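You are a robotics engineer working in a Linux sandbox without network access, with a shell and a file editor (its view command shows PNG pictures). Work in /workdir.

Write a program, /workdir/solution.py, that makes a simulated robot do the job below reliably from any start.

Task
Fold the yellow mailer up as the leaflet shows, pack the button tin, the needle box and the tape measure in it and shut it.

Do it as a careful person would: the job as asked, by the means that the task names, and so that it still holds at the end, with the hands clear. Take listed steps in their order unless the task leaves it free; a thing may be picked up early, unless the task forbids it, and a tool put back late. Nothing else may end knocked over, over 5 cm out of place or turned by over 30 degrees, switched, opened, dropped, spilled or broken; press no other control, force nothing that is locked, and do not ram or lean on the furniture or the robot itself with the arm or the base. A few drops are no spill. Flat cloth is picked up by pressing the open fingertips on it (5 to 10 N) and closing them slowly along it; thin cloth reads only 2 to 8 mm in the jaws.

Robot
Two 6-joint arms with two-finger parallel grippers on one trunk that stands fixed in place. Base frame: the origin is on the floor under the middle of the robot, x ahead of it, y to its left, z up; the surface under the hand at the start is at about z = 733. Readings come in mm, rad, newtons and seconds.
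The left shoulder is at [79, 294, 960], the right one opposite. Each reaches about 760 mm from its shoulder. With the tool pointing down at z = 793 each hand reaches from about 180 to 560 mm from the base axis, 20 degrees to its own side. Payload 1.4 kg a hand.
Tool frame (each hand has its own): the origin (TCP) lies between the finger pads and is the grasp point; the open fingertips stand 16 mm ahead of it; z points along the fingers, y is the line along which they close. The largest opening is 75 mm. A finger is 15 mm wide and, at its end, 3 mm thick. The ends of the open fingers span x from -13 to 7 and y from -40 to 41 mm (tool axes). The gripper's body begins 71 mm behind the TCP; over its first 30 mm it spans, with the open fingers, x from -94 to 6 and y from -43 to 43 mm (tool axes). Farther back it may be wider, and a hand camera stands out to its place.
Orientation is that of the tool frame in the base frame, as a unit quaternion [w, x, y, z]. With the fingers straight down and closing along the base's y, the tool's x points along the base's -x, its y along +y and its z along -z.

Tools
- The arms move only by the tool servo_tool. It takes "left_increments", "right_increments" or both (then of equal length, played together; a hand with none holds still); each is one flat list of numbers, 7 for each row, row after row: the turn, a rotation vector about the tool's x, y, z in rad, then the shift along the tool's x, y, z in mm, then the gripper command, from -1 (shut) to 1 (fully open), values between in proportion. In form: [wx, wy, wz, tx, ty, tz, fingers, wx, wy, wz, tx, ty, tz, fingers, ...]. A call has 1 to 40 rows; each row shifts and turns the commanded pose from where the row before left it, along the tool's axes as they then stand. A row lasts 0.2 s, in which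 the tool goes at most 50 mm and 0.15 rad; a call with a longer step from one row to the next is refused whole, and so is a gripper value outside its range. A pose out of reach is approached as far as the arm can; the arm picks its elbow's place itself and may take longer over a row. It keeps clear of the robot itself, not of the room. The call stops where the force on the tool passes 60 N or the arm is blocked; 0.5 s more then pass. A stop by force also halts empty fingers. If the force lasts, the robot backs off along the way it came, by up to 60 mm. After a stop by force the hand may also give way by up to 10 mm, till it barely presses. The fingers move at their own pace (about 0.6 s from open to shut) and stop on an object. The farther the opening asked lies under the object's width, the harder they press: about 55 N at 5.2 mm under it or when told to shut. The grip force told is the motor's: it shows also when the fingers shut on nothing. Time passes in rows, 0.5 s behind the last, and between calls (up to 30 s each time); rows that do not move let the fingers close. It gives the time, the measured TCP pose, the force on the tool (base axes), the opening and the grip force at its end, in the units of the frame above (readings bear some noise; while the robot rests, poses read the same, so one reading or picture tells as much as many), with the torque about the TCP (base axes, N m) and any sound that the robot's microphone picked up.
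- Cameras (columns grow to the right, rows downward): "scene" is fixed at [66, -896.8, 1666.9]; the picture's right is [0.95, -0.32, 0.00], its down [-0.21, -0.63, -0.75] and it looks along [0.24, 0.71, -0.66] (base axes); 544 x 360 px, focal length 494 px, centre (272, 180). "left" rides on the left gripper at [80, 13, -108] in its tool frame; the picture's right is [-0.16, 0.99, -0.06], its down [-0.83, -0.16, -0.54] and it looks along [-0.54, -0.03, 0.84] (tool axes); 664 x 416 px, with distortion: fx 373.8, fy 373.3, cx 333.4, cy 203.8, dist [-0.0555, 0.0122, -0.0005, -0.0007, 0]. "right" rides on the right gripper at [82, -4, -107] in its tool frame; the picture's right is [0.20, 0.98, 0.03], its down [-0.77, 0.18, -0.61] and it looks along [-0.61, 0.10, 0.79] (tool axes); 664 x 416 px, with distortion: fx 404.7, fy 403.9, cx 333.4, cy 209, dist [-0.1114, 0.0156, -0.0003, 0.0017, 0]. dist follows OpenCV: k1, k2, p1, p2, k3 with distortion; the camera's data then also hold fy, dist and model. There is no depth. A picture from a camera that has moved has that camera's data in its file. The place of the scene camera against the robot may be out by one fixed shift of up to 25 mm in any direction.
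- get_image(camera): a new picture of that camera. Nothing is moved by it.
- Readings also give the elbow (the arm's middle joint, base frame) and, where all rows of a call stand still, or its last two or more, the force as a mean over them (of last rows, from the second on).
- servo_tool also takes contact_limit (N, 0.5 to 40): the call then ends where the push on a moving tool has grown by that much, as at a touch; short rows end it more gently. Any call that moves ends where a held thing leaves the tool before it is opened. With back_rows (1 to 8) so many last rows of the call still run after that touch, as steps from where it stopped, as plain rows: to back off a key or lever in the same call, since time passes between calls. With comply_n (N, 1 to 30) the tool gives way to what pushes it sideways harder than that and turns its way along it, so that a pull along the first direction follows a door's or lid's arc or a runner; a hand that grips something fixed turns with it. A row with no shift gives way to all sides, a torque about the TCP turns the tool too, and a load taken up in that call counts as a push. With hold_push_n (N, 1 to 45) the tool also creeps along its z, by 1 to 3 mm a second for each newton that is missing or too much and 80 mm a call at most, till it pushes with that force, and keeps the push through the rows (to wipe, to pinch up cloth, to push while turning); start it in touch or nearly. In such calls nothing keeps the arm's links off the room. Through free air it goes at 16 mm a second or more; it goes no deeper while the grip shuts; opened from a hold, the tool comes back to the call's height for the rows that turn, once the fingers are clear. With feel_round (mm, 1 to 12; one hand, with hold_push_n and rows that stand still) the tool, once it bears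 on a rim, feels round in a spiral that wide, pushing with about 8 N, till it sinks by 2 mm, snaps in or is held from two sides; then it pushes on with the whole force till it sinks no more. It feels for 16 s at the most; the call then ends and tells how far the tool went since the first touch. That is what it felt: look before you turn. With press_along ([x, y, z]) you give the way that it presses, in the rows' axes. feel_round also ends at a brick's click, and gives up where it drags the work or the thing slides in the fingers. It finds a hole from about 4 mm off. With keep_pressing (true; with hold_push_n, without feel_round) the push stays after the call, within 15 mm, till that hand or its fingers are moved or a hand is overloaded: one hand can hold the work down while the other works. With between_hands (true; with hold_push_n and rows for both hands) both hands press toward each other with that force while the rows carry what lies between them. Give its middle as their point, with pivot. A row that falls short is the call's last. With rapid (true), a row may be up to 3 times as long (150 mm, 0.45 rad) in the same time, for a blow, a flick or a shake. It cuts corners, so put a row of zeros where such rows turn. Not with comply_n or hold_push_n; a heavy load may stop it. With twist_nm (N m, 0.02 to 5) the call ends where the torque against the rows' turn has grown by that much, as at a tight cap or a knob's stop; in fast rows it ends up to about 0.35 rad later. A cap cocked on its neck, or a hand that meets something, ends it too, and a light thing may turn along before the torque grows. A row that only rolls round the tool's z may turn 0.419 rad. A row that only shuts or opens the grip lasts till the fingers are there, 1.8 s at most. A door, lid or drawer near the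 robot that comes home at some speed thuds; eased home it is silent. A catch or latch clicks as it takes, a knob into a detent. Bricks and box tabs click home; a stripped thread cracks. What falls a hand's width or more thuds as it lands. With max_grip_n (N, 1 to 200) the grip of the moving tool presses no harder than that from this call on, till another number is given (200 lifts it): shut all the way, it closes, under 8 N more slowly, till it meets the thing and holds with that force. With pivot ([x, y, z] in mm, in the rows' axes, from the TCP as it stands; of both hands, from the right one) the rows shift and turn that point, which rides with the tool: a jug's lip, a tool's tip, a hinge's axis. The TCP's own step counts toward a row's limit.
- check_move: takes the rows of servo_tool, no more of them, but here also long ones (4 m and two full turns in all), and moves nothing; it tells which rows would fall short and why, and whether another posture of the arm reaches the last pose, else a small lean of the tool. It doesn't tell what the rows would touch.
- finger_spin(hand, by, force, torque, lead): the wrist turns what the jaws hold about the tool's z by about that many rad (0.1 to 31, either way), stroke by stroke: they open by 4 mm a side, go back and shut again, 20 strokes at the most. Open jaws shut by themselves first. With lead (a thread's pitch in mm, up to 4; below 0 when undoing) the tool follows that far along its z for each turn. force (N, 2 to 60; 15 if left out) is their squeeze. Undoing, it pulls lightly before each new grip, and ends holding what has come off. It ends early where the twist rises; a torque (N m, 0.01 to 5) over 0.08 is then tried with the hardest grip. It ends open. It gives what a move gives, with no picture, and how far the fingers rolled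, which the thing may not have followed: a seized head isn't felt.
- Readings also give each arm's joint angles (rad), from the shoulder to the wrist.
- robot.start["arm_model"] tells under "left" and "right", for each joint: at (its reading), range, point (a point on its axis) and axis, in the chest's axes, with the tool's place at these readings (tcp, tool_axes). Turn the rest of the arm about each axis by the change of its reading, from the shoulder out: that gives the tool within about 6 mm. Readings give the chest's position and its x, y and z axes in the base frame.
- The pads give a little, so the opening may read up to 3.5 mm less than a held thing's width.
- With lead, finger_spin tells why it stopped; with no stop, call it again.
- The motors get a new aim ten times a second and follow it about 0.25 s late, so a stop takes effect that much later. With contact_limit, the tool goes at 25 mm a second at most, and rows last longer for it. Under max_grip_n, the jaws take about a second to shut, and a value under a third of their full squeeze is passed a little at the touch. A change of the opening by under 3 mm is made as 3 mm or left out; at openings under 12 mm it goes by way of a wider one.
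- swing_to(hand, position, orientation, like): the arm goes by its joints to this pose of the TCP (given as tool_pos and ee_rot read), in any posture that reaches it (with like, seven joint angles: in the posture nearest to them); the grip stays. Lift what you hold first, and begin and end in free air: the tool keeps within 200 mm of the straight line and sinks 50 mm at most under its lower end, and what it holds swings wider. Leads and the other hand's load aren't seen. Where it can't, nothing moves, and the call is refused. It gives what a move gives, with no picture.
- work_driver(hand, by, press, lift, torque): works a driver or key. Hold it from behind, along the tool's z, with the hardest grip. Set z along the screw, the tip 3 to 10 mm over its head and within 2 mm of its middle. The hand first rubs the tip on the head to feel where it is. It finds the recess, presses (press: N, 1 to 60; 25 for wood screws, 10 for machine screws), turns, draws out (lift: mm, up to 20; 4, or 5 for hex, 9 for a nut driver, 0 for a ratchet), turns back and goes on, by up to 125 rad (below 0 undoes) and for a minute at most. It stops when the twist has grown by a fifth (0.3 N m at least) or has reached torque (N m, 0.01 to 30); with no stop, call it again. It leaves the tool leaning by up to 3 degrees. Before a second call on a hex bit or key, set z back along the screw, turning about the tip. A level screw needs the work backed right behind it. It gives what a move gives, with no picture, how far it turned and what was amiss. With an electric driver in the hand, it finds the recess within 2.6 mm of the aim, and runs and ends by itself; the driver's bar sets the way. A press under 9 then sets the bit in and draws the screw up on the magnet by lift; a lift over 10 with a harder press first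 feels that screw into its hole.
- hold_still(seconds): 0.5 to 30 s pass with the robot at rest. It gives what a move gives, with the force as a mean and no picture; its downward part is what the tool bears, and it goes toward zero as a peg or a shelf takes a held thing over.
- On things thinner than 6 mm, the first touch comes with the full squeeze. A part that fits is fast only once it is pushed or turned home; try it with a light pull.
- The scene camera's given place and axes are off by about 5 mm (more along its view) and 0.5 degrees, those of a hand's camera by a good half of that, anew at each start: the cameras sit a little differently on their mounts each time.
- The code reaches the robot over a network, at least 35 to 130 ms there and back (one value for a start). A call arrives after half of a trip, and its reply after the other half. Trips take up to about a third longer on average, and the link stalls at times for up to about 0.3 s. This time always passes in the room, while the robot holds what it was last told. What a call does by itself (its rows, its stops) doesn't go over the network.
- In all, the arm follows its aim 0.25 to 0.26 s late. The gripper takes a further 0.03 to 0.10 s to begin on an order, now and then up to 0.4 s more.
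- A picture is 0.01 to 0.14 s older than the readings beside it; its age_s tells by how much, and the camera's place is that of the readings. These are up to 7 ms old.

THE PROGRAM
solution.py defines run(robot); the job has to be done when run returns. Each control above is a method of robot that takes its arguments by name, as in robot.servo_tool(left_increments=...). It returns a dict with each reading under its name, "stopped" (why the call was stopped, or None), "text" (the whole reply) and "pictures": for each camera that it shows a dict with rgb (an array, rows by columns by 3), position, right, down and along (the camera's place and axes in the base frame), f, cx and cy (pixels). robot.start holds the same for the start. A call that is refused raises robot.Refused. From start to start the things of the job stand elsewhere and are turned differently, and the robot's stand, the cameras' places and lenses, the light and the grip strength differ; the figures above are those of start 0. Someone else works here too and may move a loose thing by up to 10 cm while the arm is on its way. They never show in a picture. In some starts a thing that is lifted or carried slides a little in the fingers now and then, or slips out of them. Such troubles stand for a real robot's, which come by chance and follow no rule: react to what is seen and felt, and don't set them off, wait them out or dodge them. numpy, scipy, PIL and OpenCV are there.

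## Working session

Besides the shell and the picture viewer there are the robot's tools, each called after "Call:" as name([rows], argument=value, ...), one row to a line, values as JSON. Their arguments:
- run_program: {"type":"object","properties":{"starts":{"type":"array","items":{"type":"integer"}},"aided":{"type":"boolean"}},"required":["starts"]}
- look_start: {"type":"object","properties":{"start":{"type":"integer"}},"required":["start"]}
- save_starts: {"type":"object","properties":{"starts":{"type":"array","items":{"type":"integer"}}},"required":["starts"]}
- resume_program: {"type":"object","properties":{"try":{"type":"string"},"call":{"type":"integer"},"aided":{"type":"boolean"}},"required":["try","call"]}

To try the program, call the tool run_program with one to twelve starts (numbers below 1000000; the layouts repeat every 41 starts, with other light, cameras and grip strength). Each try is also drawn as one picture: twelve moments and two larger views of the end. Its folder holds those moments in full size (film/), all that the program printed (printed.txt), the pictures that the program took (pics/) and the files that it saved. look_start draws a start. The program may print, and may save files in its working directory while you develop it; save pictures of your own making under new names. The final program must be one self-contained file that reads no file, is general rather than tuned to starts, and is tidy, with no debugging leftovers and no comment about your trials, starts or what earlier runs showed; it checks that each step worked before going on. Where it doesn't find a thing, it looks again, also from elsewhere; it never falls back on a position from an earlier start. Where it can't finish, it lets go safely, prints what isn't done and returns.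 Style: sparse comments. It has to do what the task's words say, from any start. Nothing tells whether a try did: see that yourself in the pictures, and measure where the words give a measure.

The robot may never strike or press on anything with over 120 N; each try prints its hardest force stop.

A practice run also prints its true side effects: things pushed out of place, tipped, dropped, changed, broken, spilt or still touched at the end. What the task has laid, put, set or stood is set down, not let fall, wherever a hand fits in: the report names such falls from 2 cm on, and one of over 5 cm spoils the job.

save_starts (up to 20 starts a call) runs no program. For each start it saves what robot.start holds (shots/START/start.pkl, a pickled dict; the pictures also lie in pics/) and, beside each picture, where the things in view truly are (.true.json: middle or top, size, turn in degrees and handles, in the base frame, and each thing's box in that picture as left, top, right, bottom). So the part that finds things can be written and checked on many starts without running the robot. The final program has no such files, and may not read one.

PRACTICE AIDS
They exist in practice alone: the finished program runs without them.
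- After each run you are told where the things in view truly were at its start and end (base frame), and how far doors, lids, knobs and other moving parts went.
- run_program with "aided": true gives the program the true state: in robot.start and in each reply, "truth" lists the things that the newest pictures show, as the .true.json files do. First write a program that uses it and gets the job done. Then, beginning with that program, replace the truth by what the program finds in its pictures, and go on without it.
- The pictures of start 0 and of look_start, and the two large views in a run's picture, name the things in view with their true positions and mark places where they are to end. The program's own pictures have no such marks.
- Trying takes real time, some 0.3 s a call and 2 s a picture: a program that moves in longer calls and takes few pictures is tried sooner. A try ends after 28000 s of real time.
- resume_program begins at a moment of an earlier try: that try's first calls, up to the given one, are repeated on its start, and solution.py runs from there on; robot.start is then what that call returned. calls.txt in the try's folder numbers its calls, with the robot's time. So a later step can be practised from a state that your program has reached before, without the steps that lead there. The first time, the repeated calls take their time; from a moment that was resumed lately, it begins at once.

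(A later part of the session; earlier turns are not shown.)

```bash
cd /workdir && cat src/kin.py src/cam.py src/arm.py src/box.py src/rig.py
```

```text
import copy
from collections import namedtuple

import cv2
import numpy as np
from scipy.optimize import least_squares
from scipy.spatial.transform import Rotation as Rot

HANDS = ('left', 'right')
SIDE = {'left': 1.0, 'right': -1.0}
DOWN = np.diag([-1.0, 1.0, -1.0])
LOW = np.array([-2.583, -1.536, 0.035, -1.536, 0.035, -2.059])
HIGH = np.array([3.019, 2.059, 3.054, 1.536, 3.107, 2.059])
FLANGE = np.array([[0.0, 0, 1], [0, 1, 0], [-1, 0, 0]])
FORE, FORE_LEAN = np.hypot(245, 60), np.arctan2(60, 245)


def vec(*a):
    return np.array(a, float)


def unit(v):
    return np.asarray(v, float) / np.linalg.norm(v)


def rx(deg):
    c, s = np.cos(np.radians(deg)), np.sin(np.radians(deg))
    return np.array([[1, 0, 0], [0, c, -s], [0, s, c]])


def ry(deg):
    c, s = np.cos(np.radians(deg)), np.sin(np.radians(deg))
    return np.array([[c, 0, s], [0, 1, 0], [-s, 0, c]])


def rz(deg):
    c, s = np.cos(np.radians(deg)), np.sin(np.radians(deg))
    return np.array([[c, -s, 0], [s, c, 0], [0, 0, 1]])


def turn(w):
    return cv2.Rodrigues(np.asarray(w, float))[0]


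def turn_of(R):
    return Rot.from_matrix(R).as_rotvec()


def from_quat(q):
    return Rot.from_quat([q[1], q[2], q[3], q[0]]).as_matrix()


def chain(hand, q):
    """Points on the six joint axes, the axes, and the tool's place and axes."""
    s, d = SIDE[hand], np.degrees(q)
    R0 = rz(-s * d[0])
    p0 = vec(60, 300 * s, 960)
    p1 = p0 + 20 * R0[:, 0]
    R1 = R0 @ ry(d[1])
    p2 = p1 + 264 * R1[:, 2]
    R2 = R1 @ ry(d[2] - 90)
    p3 = p2 + R2 @ vec(245, 0, 60)
    R3 = R2 @ ry(d[3])
    p4 = p3 + 74 * R3[:, 0]
    R4 = R3 @ rz(s * (d[4] - 90))
    R = R4 @ rx(-s * d[5]) @ FLANGE
    axes = [vec(0, 0, -s), R0[:, 1], R0[:, 1], R0[:, 1], s * R3[:, 2], -s * R4[:, 0]]
    return np.array([p0, p1, p2, p3, p4, p4]), np.array(axes), p4 + R @ vec(44, 0, 166.3), R


def solve_arm(hand, p, R):
    """Joint angles for a tool pose, and the room (rad) left to the nearest limit."""
    s = SIDE[hand]
    w = p - R @ vec(44, 0, 166.3) - vec(60, 300 * s, 960)
    yaw = np.arctan2(w[1], w[0])
    L = rz(-np.degrees(yaw)) @ R
    side, pitch = np.arcsin(np.clip(L[1, 2], -1, 1)), np.arctan2(-L[2, 2], L[0, 2])
    X = (ry(np.degrees(pitch)) @ rz(np.degrees(side))).T @ L @ FLANGE.T
    r, z = np.hypot(w[0], w[1]) - 20 - 74 * np.cos(pitch), w[2] + 74 * np.sin(pitch)
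    span = np.hypot(r, z)
    bend = np.arccos(np.clip((span ** 2 - 264 ** 2 - FORE ** 2) / (2 * 264 * FORE), -1, 1))
    q1 = np.arctan2(r, z) - np.arctan2(FORE * np.sin(bend), 264 + FORE * np.cos(bend))
    q2 = bend + FORE_LEAN
    q = vec(-s * yaw, q1, q2, pitch - q1 - q2 + np.pi / 2, np.pi / 2 + s * side,
            -s * np.arctan2(X[2, 1], X[1, 1]))
    return q, min((q - LOW).min(), (HIGH - q).min(), (264 + FORE - span) / 100)


class View:
    """A picture with its lens; p and R (columns right, down, along) are the camera's pose as told."""

    def __init__(self, pic, tint=(0.5, 1.0)):
        self.rgb = np.ascontiguousarray(pic['rgb'], np.uint8)
        self.h, self.w = self.rgb.shape[:2]
        self.f = vec(pic['f'], pic.get('fy', pic['f']))
        self.c = vec(pic['cx'] - 0.5, pic['cy'] - 0.5)
        self.dist = np.array(pic.get('dist', [0] * 5), float)
        self.p = np.array(pic['position'], float)
        self.R = Rot.from_matrix(np.array([pic['right'], pic['down'], pic['along']]).T).as_matrix()
        self.smooth = cv2.GaussianBlur(self.rgb.astype('f4'), (0, 0), 0.7)
        r, g, b = cv2.split(cv2.GaussianBlur(self.smooth, (0, 0), 0.8))
        self.card = ((b < (tint[0] + 0.2) * g - 8) & (g < 1.25 * tint[1] * r) & (g > 0.5 * tint[1] * r)).astype('f4')
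        self.warm = np.maximum(self.card, (b < (0.55 + 0.45 * tint[0] * tint[1]) * r - 4) & (g < 1.3 * tint[1] * r))
        self.free = np.ones((self.h, self.w), 'f4')
        self.hide([])

    def hide(self, solids):
        """Leaves out what these convex solids cover."""
        for corners in solids:
            X = (corners - self.p) @ self.R
            X = X[X[:, 2] > 20]
            if len(X) > 2:
                hull = cv2.convexHull(self.pixels(X)[0].astype('i4'))
                cv2.fillPoly(self.free, [hull], 0)
                cv2.polylines(self.free, [hull], True, 0, 12)
        other = (self.smooth.max(2) > 45) & (self.warm == 0)
        self.votes = cv2.resize((self.card - other) * self.free, None, fx=0.5, fy=0.5)

    def nudged(self, d):
        """The same picture from a camera shifted (mm) and turned (deg) in its own axes."""
        other = copy.copy(self)
        other.p, other.R = self.p + self.R @ d[:3], self.R @ turn(np.radians(d[3:]))
        return other

    def project(self, X):
        return self.pixels((X - self.p) @ self.R)

    def pixels(self, X):
        """Pixels of points in the camera's axes, and whether they lie in the picture."""
        z = np.maximum(X[..., 2], 1.0)
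        x, y = X[..., 0] / z, X[..., 1] / z
        k1, k2, p1, p2, k3 = self.dist
        r2 = np.minimum(x * x + y * y, 2.0)
        k = 1 + r2 * (k1 + r2 * (k2 + r2 * k3))
        uv = np.stack([x * k + 2 * p1 * x * y + p2 * (r2 + 2 * x * x),
                       y * k + p1 * (r2 + 2 * y * y) + 2 * p2 * x * y], -1) * self.f + self.c
        seen = (X[..., 2] > 20) & (r2 < 2) & (uv > 2).all(-1) & (uv < vec(self.w, self.h) - 3).all(-1)
        return uv, seen

    def rays(self, uv):
        K = np.array([[self.f[0], 0, self.c[0]], [0, self.f[1], self.c[1]], [0, 0, 1]])
        stop = (cv2.TERM_CRITERIA_COUNT, 20, 0)
        xy = cv2.undistortPointsIter(np.asarray(uv, float).reshape(-1, 1, 2), K, self.dist, None, None, stop)
        return np.c_[xy[:, 0], np.ones(len(xy))]


# Expected size of an arm's reading errors: joint zeros, gains and sags (deg), link lengths,
# base shift and lean, tool shift, camera shift and lean.
ERRORS = np.r_[[2.5] * 6, [0.6] * 6, [0.5] * 6, [1.5] * 3, [8] * 3, [0.8] * 3, [1] * 3, [3] * 3, [0.4] * 3]
DRAG = np.radians([0.11, 0.45, 0.42, 0.28, 0.26, 0.26])
STIFFNESS = vec(78, 78, 78, 10.5, 10.5, 10) * 1000
FLEX = vec(0.25, 0.08, 0.08, 0.07, 0.07, 0.12)


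class Arm:
    """Relates what an arm's motors read to where its tool truly is."""

    def __init__(self, hand):
        self.hand = hand
        self.errors = np.zeros(len(ERRORS))

    def terms(self, q):
        P, A, _, R = chain(self.hand, q)
        spots = np.array([(P[1] + P[2]) / 2, (P[2] + P[3]) / 2, (P[3] + P[4]) / 2,
                          P[4] + 30 * R[:, 2], P[4] + 80 * R[:, 2]])
        weight = vec(13.7, 9.8, 4.4, 3.9, 6.9) / 1000
        lever = np.array([weight[max(j - 1, 0):] @ (spots[max(j - 1, 0):] - P[j]) for j in range(6)])
        load = (lever[:, 0] * A[:, 1] - lever[:, 1] * A[:, 0]) / vec(1, 8, 6, 1, 1, 1)
        return np.array([np.ones(6), q - vec(0.6, 0.7, 1.5, 0.7, 1.57, 0), load - vec(0, 0.8, 0.8, 0, 0, 0)])

    def true(self, q, errors=None, terms=None):
        e = self.errors if errors is None else errors
        terms = self.terms(q) if terms is None else terms
        P, _, p, R = chain(self.hand, q + np.radians((e[:18].reshape(3, 6) * terms).sum(0)))
        p = p + (e[18:21] / vec(264, FORE, 74)) @ (P[2:5] - P[1:4]) + R @ e[27:30]
        B = turn(np.radians(e[24:27]))
        return B @ (p - vec(400, 0, 750)) + vec(400, 0, 750) + e[21:24], B @ R

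    def joints(self, p, R):
        """The readings at which the tool truly has this pose, and the room to the limits."""
        a, A = p, R
        for _ in range(3):
            b, B = self.true(solve_arm(self.hand, a, A)[0])
            a, A = a + p - b, R @ B.T @ A
        return solve_arm(self.hand, a, A)

    def camera(self, q, mount, errors=None, terms=None):
        e = self.errors if errors is None else errors
        p, R = self.true(q, e, terms)
        return p + R @ (mount[0] + e[30:33]), R @ turn(np.radians(e[33:])) @ mount[1]

    def solids(self, q, gap):
        """Corners of convex solids around the fingers, the hand, its camera and the links."""
        p, R = self.true(q)
        finger = np.array([(x, gap / 2 + y, z) for z, back, thick in ((16, -6, 3), (-32, -50, 20), (-58, -92, 27))
                           for x in (6, back) for y in (0, thick)])
        cube = np.array([(x, y, z) for x in (-1, 1) for y in (-1, 1) for z in (-1, 1)])
        parts = [finger, finger * (1, -1, 1), cube * (50, 70, 20) + (-44, 0, -79), cube * 15 + (88, 0, -122)]
        P = chain(self.hand, q)[0]
        ends = [*P[1:5], p + R @ vec(-44, 0, -110)]
        ball = np.r_[np.eye(3), -np.eye(3), cube / 3 ** 0.5]
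        return [part @ R.T + p for part in parts] + [np.r_[a + 48 * ball, b + 44 * ball] for a, b in zip(ends, ends[1:])]


def pattern():
    """The mailer's panels: parent, direction away from the crease, the crease's distance, outline."""
    def whole(*half):
        return [*half, *[(-x, y) for x, y in half[::-1]]]

    panels = {
        'base': (None, (0, 0), 0, whole((98.3, -59), (98.3, 59))),
        'front': ('base', (0, -1), 59, whole((4, -103.8), (8.5, -107.5), (10.5, -113.5), (95, -113.5), (95, -59))),
        'back': ('base', (0, 1), 59, whole((95, 59), (95, 114))),
        'lid': ('back', (0, 1), 114, whole((87, 114), (87, 228.7))),
        'tuck': ('lid', (0, 1), 228.7, whole((82, 228.7), (82, 257), (79.3, 267), (72, 274.3), (62, 277)))}
    ear = [(95, 62.3), (145.7, 62.3), (149, 66), (149, 95.7), (123.7, 109.7), (95, 111.7)]
    side = {
        'outer': ('base', 98.3, [(98.3, -60), (153.3, -60), (153.3, 60), (98.3, 60)]),
        'top': ('outer', 153.3, [(153.3, -56), (160.1, -56), (160.1, 56), (153.3, 56)]),
        'inner': ('top', 160.1, [(160.1, -55.7), (211.7, -53), (211.7, 53), (160.1, 55.7)]),
        'back ear': ('back', 95, ear),
        'front ear': ('front', 95, [(x, -y) for x, y in ear[::-1]]),
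        'wing': ('lid', 87, [(87, 116.7), (95, 118), (105, 124.3), (116.7, 138.3), (132, 165), (132, 205.7),
                             (87, 221.4)])}
    for hand, s in (('right', 1), ('left', -1)):
        for name, (parent, crease, outline) in side.items():
            panels[hand + ' ' + name] = (parent if parent in panels else hand + ' ' + parent, (s, 0), crease,
                                         [(s * x, y) for x, y in outline[::s]])
    return {k: (parent, vec(*u, 0), crease, np.c_[outline, np.zeros(len(outline))])
            for k, (parent, u, crease, outline) in panels.items()}


PANELS = pattern()
CREASES = [k for k in PANELS if k != 'base']
UP = vec(0, 0, 1)


def fold(angles):
    """For each panel the axes and shift that take its flat points into the mailer's frame."""
    out = {'base': (np.eye(3), vec(0, 0, 1.5))}
    for k in CREASES:
        parent, u, crease, _ = PANELS[k]
        R, t = out[parent]
        H = turn(np.radians(angles.get(k, 0.0)) * vec(u[1], -u[0], 0))
        out[k] = R @ H, t + crease * R @ (u - H @ u)
    return out


TIP = vec(0, 0, 16)


class Trouble(Exception):
    pass


class Pose:
    """Where a hand's fingertips (midway between them) are, its axes, its opening and the force it exerts."""

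    def __init__(self, p, R, gap=0.0, push=(0, 0, 0)):
        self.p, self.R, self.gap, self.push = np.array(p, float), R, float(gap), np.array(push, float)

    def moved(self, d=(0, 0, 0), gap=None, push=(0, 0, 0)):
        return Pose(self.p + d, self.R, self.gap if gap is None else gap, push)

    def toward(self, other, t):
        return Pose(self.p + t * (other.p - self.p), self.R @ turn(t * turn_of(self.R.T @ other.R)),
                    self.gap + t * (other.gap - self.gap), self.push + t * (other.push - self.push))


def stance(camera, toward=0.0, tilt=0.0):
    """Tool axes: upright with the camera at this bearing, then tilted to point toward a bearing."""
    return rz(toward) @ ry(-tilt) @ rz(camera + 180 - toward) @ DOWN


class Rig:
    """Moves both hands through true poses."""

    def __init__(self, robot):
        self.robot, self.last = robot, robot.start
        self.arm = {h: Arm(h) for h in HANDS}
        self.sent, self.aim, self.q, self.lead, self.clicks = {h: self.read(h) for h in HANDS}, {}, {}, {}, 0
        for h in HANDS:
            self.adopt(h, self.last[h + '_opening'])

    def read(self, h):
        return np.array(self.last[h + '_tool_pos']), from_quat(self.last[h + '_ee_rot'])

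    def angles(self, h):
        """The joint angles, with the flex under load that the motors don't see."""
        q = solve_arm(h, *self.read(h))[0]
        return q - FLEX * (solve_arm(h, *self.sent[h])[0] - self.lead[h] - q)

    def at(self, h):
        p, R = self.arm[h].true(self.angles(h))
        return Pose(p + R @ TIP, R, self.last[h + '_opening'])

    def force(self, h):
        return np.array(self.last[h + '_force'])

    def adopt(self, h, gap):
        self.lead[h] = np.zeros(6)
        self.q[h], self.aim[h] = self.angles(h), self.at(h).moved(gap=gap)

    def rebase(self, h):
        p, R = self.arm[h].true(self.q[h])
        self.aim[h] = Pose(p + R @ TIP, R, self.aim[h].gap)

    def joints(self, h, pose):
        return self.arm[h].joints(pose.p - pose.R @ TIP, pose.R)

    def reaches(self, h, *poses):
        """Whether the arm takes these poses with room to spare, clear of the robot's chest."""
        for pose in poses:
            q, room = self.joints(h, pose)
            if room < 0.1:
                return False
            solids = self.arm[h].solids(q, pose.gap)
            corners = np.concatenate(solids[:2] + solids[3:4] + solids[-2:])
            if ((corners[:, 0] < 166) & (corners[:, 2] < 915)).any():
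                return False
        return True

    def command(self, h, pose):
        q, room = self.joints(h, pose)
        if room < 0.005:
            raise Trouble('the %s hand cannot reach %s' % (h, pose.p.round()))
        # The command leads each joint by its friction.
        lead = self.lead[h]
        self.lead[h] = np.clip(lead + 3 * (q - self.q[h]), np.minimum(lead, -DRAG), np.maximum(lead, DRAG))
        self.lead[h] += (np.clip(self.lead[h], -DRAG, DRAG) - self.lead[h]) * np.minimum(1, 10 * abs(q - self.q[h]))
        P, A, p, R = chain(h, q)
        wind = np.cross(A, p + R @ TIP - P) @ pose.push / STIFFNESS
        self.aim[h], self.q[h] = pose, q
        return Pose(*chain(h, q + self.lead[h] + wind)[2:], pose.gap)

    def row(self, h, pose):
        p0, R0 = self.sent[h]
        self.sent[h] = pose.p, pose.R
        return [*turn_of(R0.T @ pose.R), *(R0.T @ (pose.p - p0)), np.clip(pose.gap / 37.5 - 1, -1, 1)]

    def paced(self, orders):
        """The same orders, with steps put in where they lie more than a row apart."""
        steps = {h: [Pose(*self.sent[h])] for h in orders}
        for poses in zip(*orders.values()):
            legs = {h: (steps[h][-1], pose) for h, pose in zip(orders, poses)}
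            n = int(max(max(np.linalg.norm(b.p - a.p) / 48, np.linalg.norm(turn_of(a.R.T @ b.R)) / 0.145)
                        for a, b in legs.values())) + 1
            for h, (a, b) in legs.items():
                steps[h] += [a.toward(b, (k + 1) / n).moved(gap=b.gap) for k in range(n)]
        return {h: poses[1:] for h, poses in steps.items()}

    def send(self, orders, options):
        """Plays the first of these orders; gives those that are left."""
        orders, sent, done = self.paced(orders), dict(self.sent), 40
        rows = {h + '_increments': [float(x) for pose in poses[:done] for x in self.row(h, pose)]
                for h, poses in orders.items()}
        try:
            self.hear(self.robot.servo_tool(**rows, **options))
        except self.robot.Refused as why:
            self.sent = sent
            raise Trouble(str(why))
        stopped = self.last['stopped']
        if stopped or 'short' in self.last['text']:
            self.sent = {h: self.read(h) for h in HANDS}
            if 'left the tool' not in str(stopped):
                raise Trouble('a move was cut short: %s' % stopped)
            # A stop also takes the push off the hand that holds the work.
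            done = int(stopped.split('row')[1].split()[0])
            count = max(map(len, orders.values()))
            orders = {h: orders.get(h, [Pose(*sent[h], self.aim[h].gap)] * count) for h in HANDS}
            orders = {h: poses + poses[-1:] for h, poses in orders.items()}
        return {h: poses[done:] for h, poses in orders.items()}

    def play(self, paths, **options):
        gaps = {h: self.aim[h].gap for h in HANDS}
        try:
            orders = {h: [self.command(h, pose) for pose in path] for h, path in paths.items()}
            while all(orders.values()):
                orders = self.send(orders, options)
        except Trouble:
            for h in HANDS:
                self.adopt(h, gaps[h] and self.last[h + '_opening'])
            raise

    def hear(self, reply):
        self.last = reply
        self.clicks += reply['text'].count('click')

    def wait(self, seconds):
        self.hear(self.robot.hold_still(seconds=seconds))

    def go(self, ways, speed=120.0, rest=0, **options):
        """Takes each named hand through its poses, in step with the other."""
        ways = {h: [w] if isinstance(w, Pose) else list(w) for h, w in ways.items()}
        paths = {h: [self.aim[h]] for h in ways}
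        for i in range(max(map(len, ways.values()))):
            legs = {h: (paths[h][-1], w[min(i, len(w) - 1)]) for h, w in ways.items()}
            n = max(max(np.linalg.norm(b.p - a.p) / (0.2 * speed), np.linalg.norm(turn_of(a.R.T @ b.R)) / 0.125,
                        abs(b.gap - a.gap) / 25, np.linalg.norm(b.push - a.push) / 4, 1) for a, b in legs.values())
            n = int(np.ceil(n - 1e-6))
            for h, (a, b) in legs.items():
                paths[h] += [a.toward(b, (k + 1) / n) for k in range(n)]
        self.play({h: p[1:] + p[-1:] * rest for h, p in paths.items()}, **options)

    def detour(self, h, goal):
        """Poses on the way along which the joints turn evenly to a goal."""
        end = self.joints(h, goal)[0]
        tools = map(self.arm[h].true, np.linspace(self.q[h], end, 2 + int(5 * abs(end - self.q[h]).max()))[1:-1])
        return [Pose(p + R @ TIP, R, goal.gap) for p, R in tools] + [goal]

    def settle(self, *hands, within=0.8):
        """Trims the commands of hands in free air till they stand where they should."""
        for _ in range(4):
            off = [h for h in hands if np.linalg.norm(self.at(h).p - self.aim[h].p) > within]
            if not off:
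                return
            for h in off:
                self.lead[h] = np.clip(self.lead[h] + self.q[h] - self.angles(h), -3 * DRAG, 3 * DRAG)
            self.play({h: [self.aim[h]] for h in off})

    def give(self, h, pose):
        """The matrix that tells how far (mm) the fingertips yield to a force."""
        P, A, p, R = chain(h, self.joints(h, pose)[0])
        levers = np.cross(A, p + R @ TIP - P)
        return levers.T / STIFFNESS @ levers

    def bear(self, h, steps, force=0.0, most=12.0, speed=70.0):
        """Follows (pose, way) steps against a resistance, pushing along each way as hard as it takes."""
        for i, (pose, way) in enumerate(steps + steps[-1:] * 4):
            self.go({h: pose.moved(push=pose.push + force * way)}, speed)
            lag = (pose.p - self.at(h).p) @ way
            if i >= len(steps) - 1 and (abs(lag) < 1.2 or force >= most):
                break
            force = np.clip(force + lag / (way @ self.give(h, pose) @ way), 0, most)
        return force
```

```bash
cd /workdir && cat src/track.py src/sight.py src/table.py
```

```text
def survey_pattern():
    """A raster that tells the panels at each millimetre of the blank, and points along all their edges."""
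    raster, rows = np.zeros((600, 600), np.int32), []
    outlines = [o[:, :2].astype('f4') for *_, o in PANELS.values()]
    for i, o in enumerate(outlines):
        inside = cv2.fillPoly(np.zeros((600, 600), 'u1'), [np.round(o + 300).astype('i4')], 1)
        raster |= cv2.dilate(inside, np.ones((3, 3))).astype('i4') << i
    slot = np.array([(-2.2, -12.15), (-2.2, 12.15), (2.2, 12.15), (2.2, -12.15)])
    for i, o in [*enumerate(outlines), *[(0, slot + (x, y)) for x in (-91.5, 91.5) for y in (-30.85, 30.85)]]:
        for a, b in zip(o, np.roll(o, -1, 0)):
            n, (tx, ty) = int(np.linalg.norm(b - a) / 4), unit(b - a)
            for x, y in a + np.outer(np.arange(n) + 0.5, b - a) / max(n, 1):
                beyond = [j for j, other in enumerate(outlines)
                          if j != i and cv2.pointPolygonTest(other, (x + ty / 2, y - tx / 2), False) > 0]
                if not (abs(x) > 211 and 18 < abs(y) < 44):
                    rows.append((x, y, 0, ty, -tx, 0, i, (beyond + [i])[0]))
    rows = np.array(rows)
    return raster, rows[:, :3], rows[:, 3:6], rows[:, 6].astype(int), rows[:, 7].astype(int)


RASTER, EDGE, OUTWARD, OWNER, BEYOND = survey_pattern()
PLACE = ('x', 'y', 'yaw')
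Fit = namedtuple('Fit', 'state views cover met share')


def origin(state):
    return vec(state['x'], state['y'], state['z'])


def frames(state):
    """The axes and shifts of all panels in the base frame."""
    R, t = map(np.array, zip(*fold(state).values()))
    M = rz(state['yaw'])
    return M @ R, t @ M.T + origin(state)


def carry(panels, owner, points):
    return np.einsum('nij,nj->ni', panels[0][owner], points) + panels[1][owner]


def shown_edges(view, panels):
    """The edge points that a view shows: flat place, panel, pixel, normal and kind.
    The kind is 0 on the outline, 1 for a cut edge before card and 2 where card borders on card."""
    R, t = panels
    eye = np.einsum('kji,kj->ki', R, view.p - t)
    ray = eye[OWNER] - EDGE
    reach = np.linalg.norm(ray, axis=1)
    across, face, crease = (ray * OUTWARD).sum(1), np.sign(ray[:, 2]), OWNER != BEYOND
    round_off = (abs(ray[:, 2:]) * OUTWARD - np.outer(across * face, UP)) / np.hypot(across, ray[:, 2])[:, None]
    flat = EDGE + 1.5 * np.where(crease[:, None], round_off, np.outer(face, UP))
    X = carry(panels, OWNER, flat)
    uv, ok = view.project(X)
    ok &= (abs(ray[:, 2]) > 0.06 * reach) & ~(crease & (face * eye[BEYOND, 2] > 0))
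    local = (X[None] - t[:, None]) @ R
    share = eye[:, None, 2] / (eye[:, None, 2] - local[..., 2] + 1e-9)
    cell = np.clip(eye[:, None, :2] + share[..., None] * (local - eye[:, None])[..., :2] + 300.5, 0, 599).astype(int)
    k = np.arange(len(R))[:, None]
    hit = (RASTER[cell[..., 1], cell[..., 0]] >> k & 1 > 0) & (k != OWNER) & (k != BEYOND) & (share > 0)
    ok &= ~(hit & (share < 1 - 1 / reach)).any(0)
    along = view.project(carry(panels, OWNER, flat + np.cross(UP, OUTWARD)))[0] - uv
    length = np.linalg.norm(along, axis=1) + 1e-9
    ok &= length * reach > 0.3 * view.f[0]
    normal = along[:, ::-1] * (-1, 1) * (face / length)[:, None]
    kind = np.where(hit.any(0), 1 + (crease | (across < 0.3 * reach)), (OWNER == 0) & ~crease)
    return flat[ok], OWNER[ok], uv[ok], normal[ok], kind[ok]


def edge_strength(view, uv, normal, kind, radius):
    """How much each pixel along the normals looks like the card's edge."""
    steps = np.arange(-radius - 3, radius + 3.1, 0.5)
    grid = (uv[:, None] + normal[:, None] * steps[:, None]).astype('f4')
    rgb, card, free = (cv2.remap(layer, grid, None, cv2.INTER_LINEAR) for layer in (view.smooth, view.warm, view.free))
    jump = rgb[:, 4:-8] - rgb[:, 8:-4]
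    fits = ((jump[..., 0] > jump[..., 2]) | (kind == 2)[:, None]) * (1 - 0.85 * (kind == 0)[:, None] * card[:, 12:])
    clear = np.minimum(free[:, :-12], free[:, 12:]) > 0.99
    return np.linalg.norm(jump, axis=2) / (rgb[:, :-12, 0] + 60) * fits * clear * card[:, :-12], steps[6:-6]


def silhouette(view, panels):
    uv = np.round(view.project(carry(panels, OWNER, EDGE))[0] * 8 - 4).clip(-3e4, 3e4).astype('i4')
    mask = np.zeros(view.votes.shape, 'u1')
    for outline in np.split(uv, np.flatnonzero(np.diff(OWNER)) + 1)[:-1]:
        cv2.fillPoly(mask, [outline], 1, shift=4)
    return mask > 0


def likeness(views, state, slack):
    """Grows with the card that the model covers and with its edges that are met within slack pixels."""
    panels, total = frames(state), 0.0
    for view in views:
        total += view.votes[silhouette(view, panels)].sum() / 15
        if slack:
            _, _, uv, normal, kind = shown_edges(view, panels)
            if len(uv):
                strength, steps = edge_strength(view, uv, normal, kind, slack)
                met = (np.minimum(strength / 0.12, 1) * (1 - 0.5 * (steps / slack) ** 2)).max(1)
                total += (met - 0.35 * view.free[uv[:, 1].astype(int), uv[:, 0].astype(int)]).sum()
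    return total


def climb(score, x, steps):
    """Hill climbing along each axis, with ever shorter steps."""
    x, best = np.array(x, float), score(x)
    for step in steps:
        for _ in range(12):
            trials = [x + sign * step * axis for axis in np.eye(len(x)) for sign in (1, -1)]
            values = [score(trial) for trial in trials]
            if max(values) <= best:
                break
            x, best = trials[np.argmax(values)], max(values)
    return x


def search(views, state, ranges):
    """Tries the named creases through their ranges, all together and then one by one."""
    trials = [{**state, **{name: low + t * (high - low) for name, (low, high) in ranges.items()}}
              for t in np.linspace(0, 1, 25 * (len(ranges) > 1))]
    state = max([dict(state)] + trials, key=lambda trial: likeness(views, trial, 5))
    for _ in range(min(len(ranges), 2)):
        for name, (low, high) in ranges.items():
            state[name] = max(np.arange(low, high + 0.1, 2.5), key=lambda a: likeness(views, {**state, name: a}, 5))
    return state


def refine(views, state, spread, wobble=(0.7, 0.25), radii=(10, 7, 5, 3, 2.5, 2.5)):
    """Fits the named values and the cameras' poses to the edges; gives them with their covariance."""
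    names = list(spread)
    prior = np.r_[list(spread.values()), np.tile(np.repeat(wobble, 3), len(views))]
    x = np.zeros(len(prior))

    def unpack(x):
        moved = {**state, **{k: state[k] + d for k, d in zip(names, x)}}
        return moved, [view.nudged(d) for view, d in zip(views, x[len(names):].reshape(-1, 6))]

    def misses(x):
        moved, cameras = unpack(x)
        panels = frames(moved)
        return np.concatenate([((cameras[i].project(carry(panels, owner, flat))[0] - goal) * normal).sum(1)
                               for i, flat, owner, goal, normal in found] + [[]])

    for radius in radii:
        moved, cameras = unpack(x)
        found, expected = [], 1
        for i, view in enumerate(cameras):
            flat, owner, uv, normal, kind = shown_edges(view, frames(moved))
            if len(uv):
                strength, steps = edge_strength(view, uv, normal, kind, radius)
                peak = (np.sqrt(strength) * np.exp(-0.5 * (steps / radius) ** 2))[:, 1:-1]
                peak = (peak * (strength[:, 1:-1] >= np.maximum(strength[:, 2:], strength[:, :-2]))).argmax(1) + 1
                a, b, c = (strength[np.arange(len(uv)), peak + d] for d in (-1, 0, 1))
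                ok = (b > 0.05) & (b >= np.maximum(a, c))
                goal = uv + normal * (steps[peak] + 0.25 * (c - a) / (2 * b - a - c + 1e-6))[:, None]
                found.append((i, flat[ok], owner[ok], goal[ok], normal[ok]))
                expected += view.free[uv[:, 1].astype(int), uv[:, 0].astype(int)].sum()
        miss = misses(x)
        J = np.array([(misses(x + 0.02 * axis) - miss) / 0.02 for axis in np.eye(len(x))]).T
        step = np.zeros(len(x))
        for scale in radius * vec(1, 0.6, 0.4, 0.3, 0.3):
            weight = 0.5 / (1 + ((miss + J @ step) / scale) ** 2) ** 2
            cover = np.linalg.inv((J.T * weight) @ J + np.diag(prior ** -2.0))
            step = -cover @ ((J.T * weight) @ miss + x / prior ** 2)
        x = x + step
    met = (abs(miss + J @ step) < 1.5).sum()
    return Fit(*unpack(x), cover, met, met / expected)


GRID = np.stack(np.meshgrid(np.arange(0, 1000, 4.0), np.arange(-700, 700, 4.0), 0.0, indexing='ij'), -1)[:, :, 0]


def from_above(view, layer, z):
    """A layer of a picture laid out on the grid at height z; zero where it isn't seen."""
    uv, seen = view.project(GRID + z * UP)
    return cv2.remap(layer.astype('f4') * view.free, uv.astype('f4'), None, cv2.INTER_LINEAR) * seen


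def footprint(state):
    R, t = frames(state)
    cells = np.zeros(GRID.shape[:2], 'u1')
    for k, (*_, outline) in enumerate(PANELS.values()):
        cv2.fillPoly(cells, [np.round((outline @ R[k].T + t[k] - GRID[0, 0])[:, 1::-1] / 4).astype('i4')], 1)
    return cells


def find_blank(views, box):
    votes = sum(from_above(view, 2 * view.card - 1, box['z']) for view in views).clip(-1, 1)
    votes = cv2.copyMakeBorder(votes, 75, 75, 75, 75, cv2.BORDER_CONSTANT)
    best = []
    for yaw in range(-270, 90, 5):
        stamp = footprint({**box, 'x': 300, 'y': -400, 'yaw': yaw})[:151, :151].astype('f4')
        _, score, _, (j, i) = cv2.minMaxLoc(cv2.matchTemplate(votes, stamp, cv2.TM_CCORR))
        best.append((score / stamp.sum(), {**box, 'x': GRID[i, j, 0], 'y': GRID[i, j, 1], 'yaw': yaw}))
    return max(best, key=lambda b: b[0])


def fingertips(view):
    """Where the ends of the open fingers seem to lie in the tool's axes."""
    tips = []
    for side in (-39, 39):
        Y, Z = np.meshgrid(side + np.arange(-14, 14, 0.1), np.arange(30, 0, -0.1))
        uv = view.pixels((np.stack([np.full(Y.shape, 6), Y, Z], -1) - view.mount[0]) @ view.mount[1])[0]
        patch = cv2.remap(view.rgb.max(2).astype('f4'), uv.astype('f4'), None, cv2.INTER_LINEAR)
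        dark = patch < (np.percentile(patch[-60:], 5) + np.median(patch)) / 2 + 1
        _, labels, stats, _ = cv2.connectedComponentsWithStats(dark.astype('u1'))
        finger = labels == 1 + stats[1:, 4].argmax()
        row = np.argmax(finger.sum(1) >= 15)
        tips.append((6, np.average(Y[row:row + 20], weights=finger[row:row + 20] + 1e-9), Z[row, 0]))
    return tips


class Sight:
    """The hands' cameras. Pictures of the flat blank tell by how much the arms' readings are off."""

    def __init__(self, rig):
        self.rig = rig
        self.tints, self.tips = {h: [] for h in HANDS}, {h: [] for h in HANDS}
        self.fixes, self.places = [], []

    def view(self, h):
        rig = self.rig
        view = View(rig.robot.get_image(camera=h)['pictures'][h], np.median(self.tints[h] or [(0.5, 1.0)], 0))
        p, R = rig.read(h)
        view.hand, view.q, view.mount = h, rig.angles(h), (R.T @ (view.p - p), R.T @ view.R)
        for k in HANDS:
            solids = rig.arm[k].solids(rig.angles(k), rig.last[k + '_opening'])
            self.placed(view).hide(solids[:3] if k == h else solids)
        if rig.last[h + '_opening'] > 74.5:
            self.tips[h].append(fingertips(view))
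        return view

    def placed(self, view):
        view.p, view.R = self.rig.arm[view.hand].camera(view.q, view.mount)
        return view

    def fix(self, view, blank):
        """Finds where a picture was taken against the flat blank."""
        nudge = climb(lambda d: likeness([view.nudged(d * (5, 5, 5, 1, 1, 1))], blank, 0), np.zeros(6), (3, 1, 0.4))
        fit = refine([view.nudged(nudge * (5, 5, 5, 1, 1, 1))], blank, {}, (25, 4), (14, 10, 7, 5, 3, 2.5, 2.5))
        if fit.met < 60 or fit.share < 0.7:
            return False
        seen, M = fit.views[0], rz(blank['yaw'])
        noise = fit.cover + np.diag(np.repeat((0.4, 0.12), 3) ** 2)
        self.fixes.append((view.hand, view.q, view.mount, self.rig.arm[view.hand].terms(view.q), len(self.places) - 1,
                           M.T @ (seen.p - origin(blank)), M.T @ seen.R, np.linalg.inv(np.linalg.cholesky(noise))))
        r, g, b = np.median(view.smooth[::2, ::2][silhouette(seen, frames(blank)) & (view.votes != 0)], 0)
        self.tints[view.hand].append((b / g, g / r))
        return True

    def calibrate(self, blank):
        """Fits both arms' errors and the blank's places to all fixes; gives the newest place."""
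        arms, n = self.rig.arm, len(ERRORS)
        tips = {h: np.median(self.tips[h], 0) for h in HANDS}

        def misses(x):
            errors, places, out, mounts = dict(zip(HANDS, (x[:n], x[n:2 * n]))), x[2 * n + 1:].reshape(-1, 3), [], {}
            for h, q, mounts[h], terms, k, p, R, whiten in self.fixes:
                (a, A), M = arms[h].camera(q, mounts[h], errors[h], terms), rz(places[k, 2])
                D = A.T @ M @ R
                miss = whiten @ np.r_[A.T @ (M @ p + (*places[k, :2], x[2 * n]) - a),
                                      np.degrees((D - D.T)[(2, 0, 1), (1, 2, 0)]) / 2]
                out.append(miss / (1 + miss @ miss / 30) ** 0.25)
            for h, (c, _) in mounts.items():
                lean, shift = turn(np.radians(errors[h][33:])), errors[h][30:33]
                out += [1000 * (unit(lean @ (tip - c)) - unit(vec(6, y, 16) - c - shift))
                        for tip, y in zip(tips[h], (-39.5, 38.5))]
            return np.concatenate([*out, x[:2 * n] / np.tile(ERRORS, 2), (x[2 * n:] - first[2 * n:]) / 50])

        first = np.r_[arms['left'].errors, arms['right'].errors, blank['z'], np.ravel(self.places)]
        x = least_squares(misses, first, method='lm', ftol=1e-3).x
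        good = np.linalg.norm(misses(x)[:6 * len(self.fixes)].reshape(-1, 6), axis=1) < 6.5
        self.fixes = [fix for fix, ok in zip(self.fixes, good) if ok]
        for h, errors in zip(HANDS, (x[:n], x[n:2 * n])):
            arms[h].errors = errors
            self.rig.rebase(h)
        self.places = list(x[2 * n + 1:].reshape(-1, 3))
        blank = {**blank, 'z': x[2 * n], **dict(zip(PLACE, self.places[-1]))}
        return blank if good.all() else self.calibrate(blank)

    def study(self, views, blank):
        """Takes in pictures of the blank at one place; gives that place, or None if too few of them agree."""
        before = list(self.fixes)
        self.places.append([blank[k] for k in PLACE])
        for _ in range(2):
            self.fixes = list(before)
            count = sum(self.fix(self.placed(view), blank) for view in views)
            blank = self.calibrate(blank)
        kept = [fix[0] for fix in self.fixes if fix[4] == len(self.places) - 1]
        if len(kept) > 0.8 * count and all(kept.count(h) >= 3 for h in HANDS):
            return blank
        self.fixes = before
        self.calibrate(blank)


THINGS = {'needle box': (40, 17, 20), 'button tin': (26, 26, 23.5), 'tape measure': (25, 25, 19.5)}
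Tones = namedtuple('Tones', 'bare red white green')


class Thing:
    def __init__(self, name, p, yaw=0.0):
        self.name, self.p, self.yaw, self.scale = name, p, yaw, 1.0
        self.half, self.height = vec(*THINGS[name][:2], 0), THINGS[name][2]
        self.round = self.half[0] == self.half[1]

    def outline(self, margin=0.0):
        corners = [rz(a)[0] for a in range(0, 360, 20)] if self.round else [(1, 1, 0), (-1, 1, 0), (-1, -1, 0), (1, -1, 0)]
        return (np.array(corners) * (self.scale * self.half + margin)) @ rz(self.yaw).T + self.p


def tones(view, z):
    """Sorts the pixels by how their colour differs from the table's."""
    uv, seen = view.project(GRID[80:155:2, ::2] + z * UP)
    col, row = uv[seen].astype(int).T
    level = np.log(cv2.GaussianBlur(view.smooth, (0, 0), 1) + 12)
    table = level[row, col][(view.free[row, col] > 0) & (view.card[row, col] == 0)]
    r, g, b = cv2.split(level - np.median(table if len(table) > 30 else level[view.votes.repeat(2, 0).repeat(2, 1) < 0], 0))
    warm, light = r - g, (r + g + b) / 3
    white = (light > 0.3) & (g - b < 0.42) & (warm < 0.5) & (r - b > 0.15)
    return Tones((r - b < 0.17) & (abs(g - b) < 0.17) & (abs(light + 0.15) < 0.65), warm > 0.5 + 0.4 * np.maximum(g - b, 0),
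                 white, (g - b > 0.22) & (warm < 0.08))


def blur(layer, kernel):
    return cv2.filter2D(layer, -1, (kernel / kernel.sum()).astype('f4'), borderType=cv2.BORDER_CONSTANT)


def stamp(thing, margin):
    corners = np.round(((thing.outline(margin) - thing.p)[:, 1::-1] / 4 + 16) * 16).astype('i4')
    return cv2.fillPoly(np.zeros((33, 33)), [corners], 1, shift=4)


def plan_view(views, layers, z):
    """Lays layers of several pictures out on the grid; near pictures count most."""
    weights = [from_above(v, v.free, z) * (300 / np.linalg.norm(GRID + z * UP - v.p, axis=2)) ** 6 for v in views]
    return [sum(from_above(v, layer, z) * w for v, layer, w in zip(views, same, weights)) / (sum(weights) + 1e-4)
            for same in zip(*layers)]


def find_things(views, z, where=True):
    """For each thing, how well the likeliest of the given cells fits it, and the thing there."""
    _, red, white, green = plan_view(views, [tones(v, z) for v in views], z + 20)
    near = where & (np.hypot(GRID[..., 0] - 60, abs(GRID[..., 1]) - 300) < 740)
    found = {}
    for name in THINGS:
        for yaw in range(0, 180, 12 if name == 'needle box' else 180):
            thing = Thing(name, np.zeros(3), yaw)
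            body, ring = stamp(thing, -3), stamp(thing, 16) - stamp(thing, 7)
            if name == 'button tin':
                score = np.minimum(blur(red + white, body), 2 * blur(red, body)) - 1.5 * blur(red, ring)
            elif name == 'tape measure':
                score = (np.minimum(blur(red + white - 2 * green, body), 1.4 * blur(white, body)) - 1.5 * blur(white, ring)
                         + np.minimum(blur(red, stamp(thing, -15)) - 0.25, 0))
            else:
                score = (1.2 * blur(white + green - 2 * red, body) - blur(white + green / 2, ring)
                         + 5 * (np.minimum(blur(green, stamp(thing, 3)), 0.08) + np.minimum(blur(white, body), 0.1) - 0.18))
            cell = np.unravel_index(np.where(near, score, -9).argmax(), score.shape)
            if name not in found or score[cell] > found[name][0]:
                found[name] = score[cell], Thing(name, GRID[cell] + z * UP, yaw)
    return found


def fit_thing(views, masks, thing):
    """Lays the thing's outline on what the masks mark; gives it, and the share of it that is marked."""
    def shaped(d):
        other = copy.copy(thing)
        other.p, other.yaw = thing.p + (*d[:2], 0), thing.yaw + 2 * d[2]
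        other.scale = np.clip(1 + d[3] / 60, 0.88, 1.12)
        return other

    def marks(d):
        foot, out = shaped(d).outline(), []
        for view, mask in zip(views, masks):
            uv, seen = view.project(np.r_[foot, foot + thing.height * UP])
            if seen.any():
                hull = cv2.convexHull(np.round(uv * 16).astype('i4'))
                inside = cv2.fillPoly(np.zeros(mask.shape, 'u1'), [hull], 1, shift=4) > 0
                out.append(mask[inside & (view.free > 0)])
        return np.concatenate(out + [[0]])

    best = climb(lambda d: (marks(d) - 0.6).sum(), np.zeros(4), (5, 2, 0.7))
    return shaped(best), marks(best).mean()


class Table:
    """The front edge of the table, and how far each place lies from what stands on it besides the job's things."""

    def __init__(self, views, blank, things):
        layers = [(tones(v, blank['z']).bare, v.card, v.free) for v in views]
        bare, card, seen = plan_view(views, layers, blank['z'])
        own = cv2.dilate(footprint(blank), np.ones((7, 7)))
        for thing in things:
            own |= np.linalg.norm((GRID - thing.p)[..., :2], axis=2) < thing.half[0] + 25
        votes = np.where(own, 0.02, 2 * bare - seen - 0.05)[:110, 75:275]
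        x, y = GRID[:110, 75:275, 0], GRID[:110, 75:275, 1]
        self.front, self.skew = max(((a, b) for a in range(120, 400, 4) for b in np.arange(-0.3, 0.3, 0.015)),
                                    key=lambda line: votes[x > line[0] + line[1] * y].sum())
        taken = (bare < 0.4 * seen) & (own == 0) & (self.depth(GRID) > 60)
        taken = cv2.morphologyEx(taken.astype('u1'), cv2.MORPH_OPEN, np.ones((5, 5)))
        self.distance = 4 * cv2.distanceTransform(1 - taken, cv2.DIST_L2, 5)

    def depth(self, p):
        return p[..., 0] - self.front - self.skew * p[..., 1]

    def room(self, points):
        cells = np.clip(np.round((points - GRID[0, 0])[..., :2] / 4).astype(int), 0, np.array(GRID.shape[:2]) - 1)
        return self.distance[cells[..., 0], cells[..., 1]].min()
```

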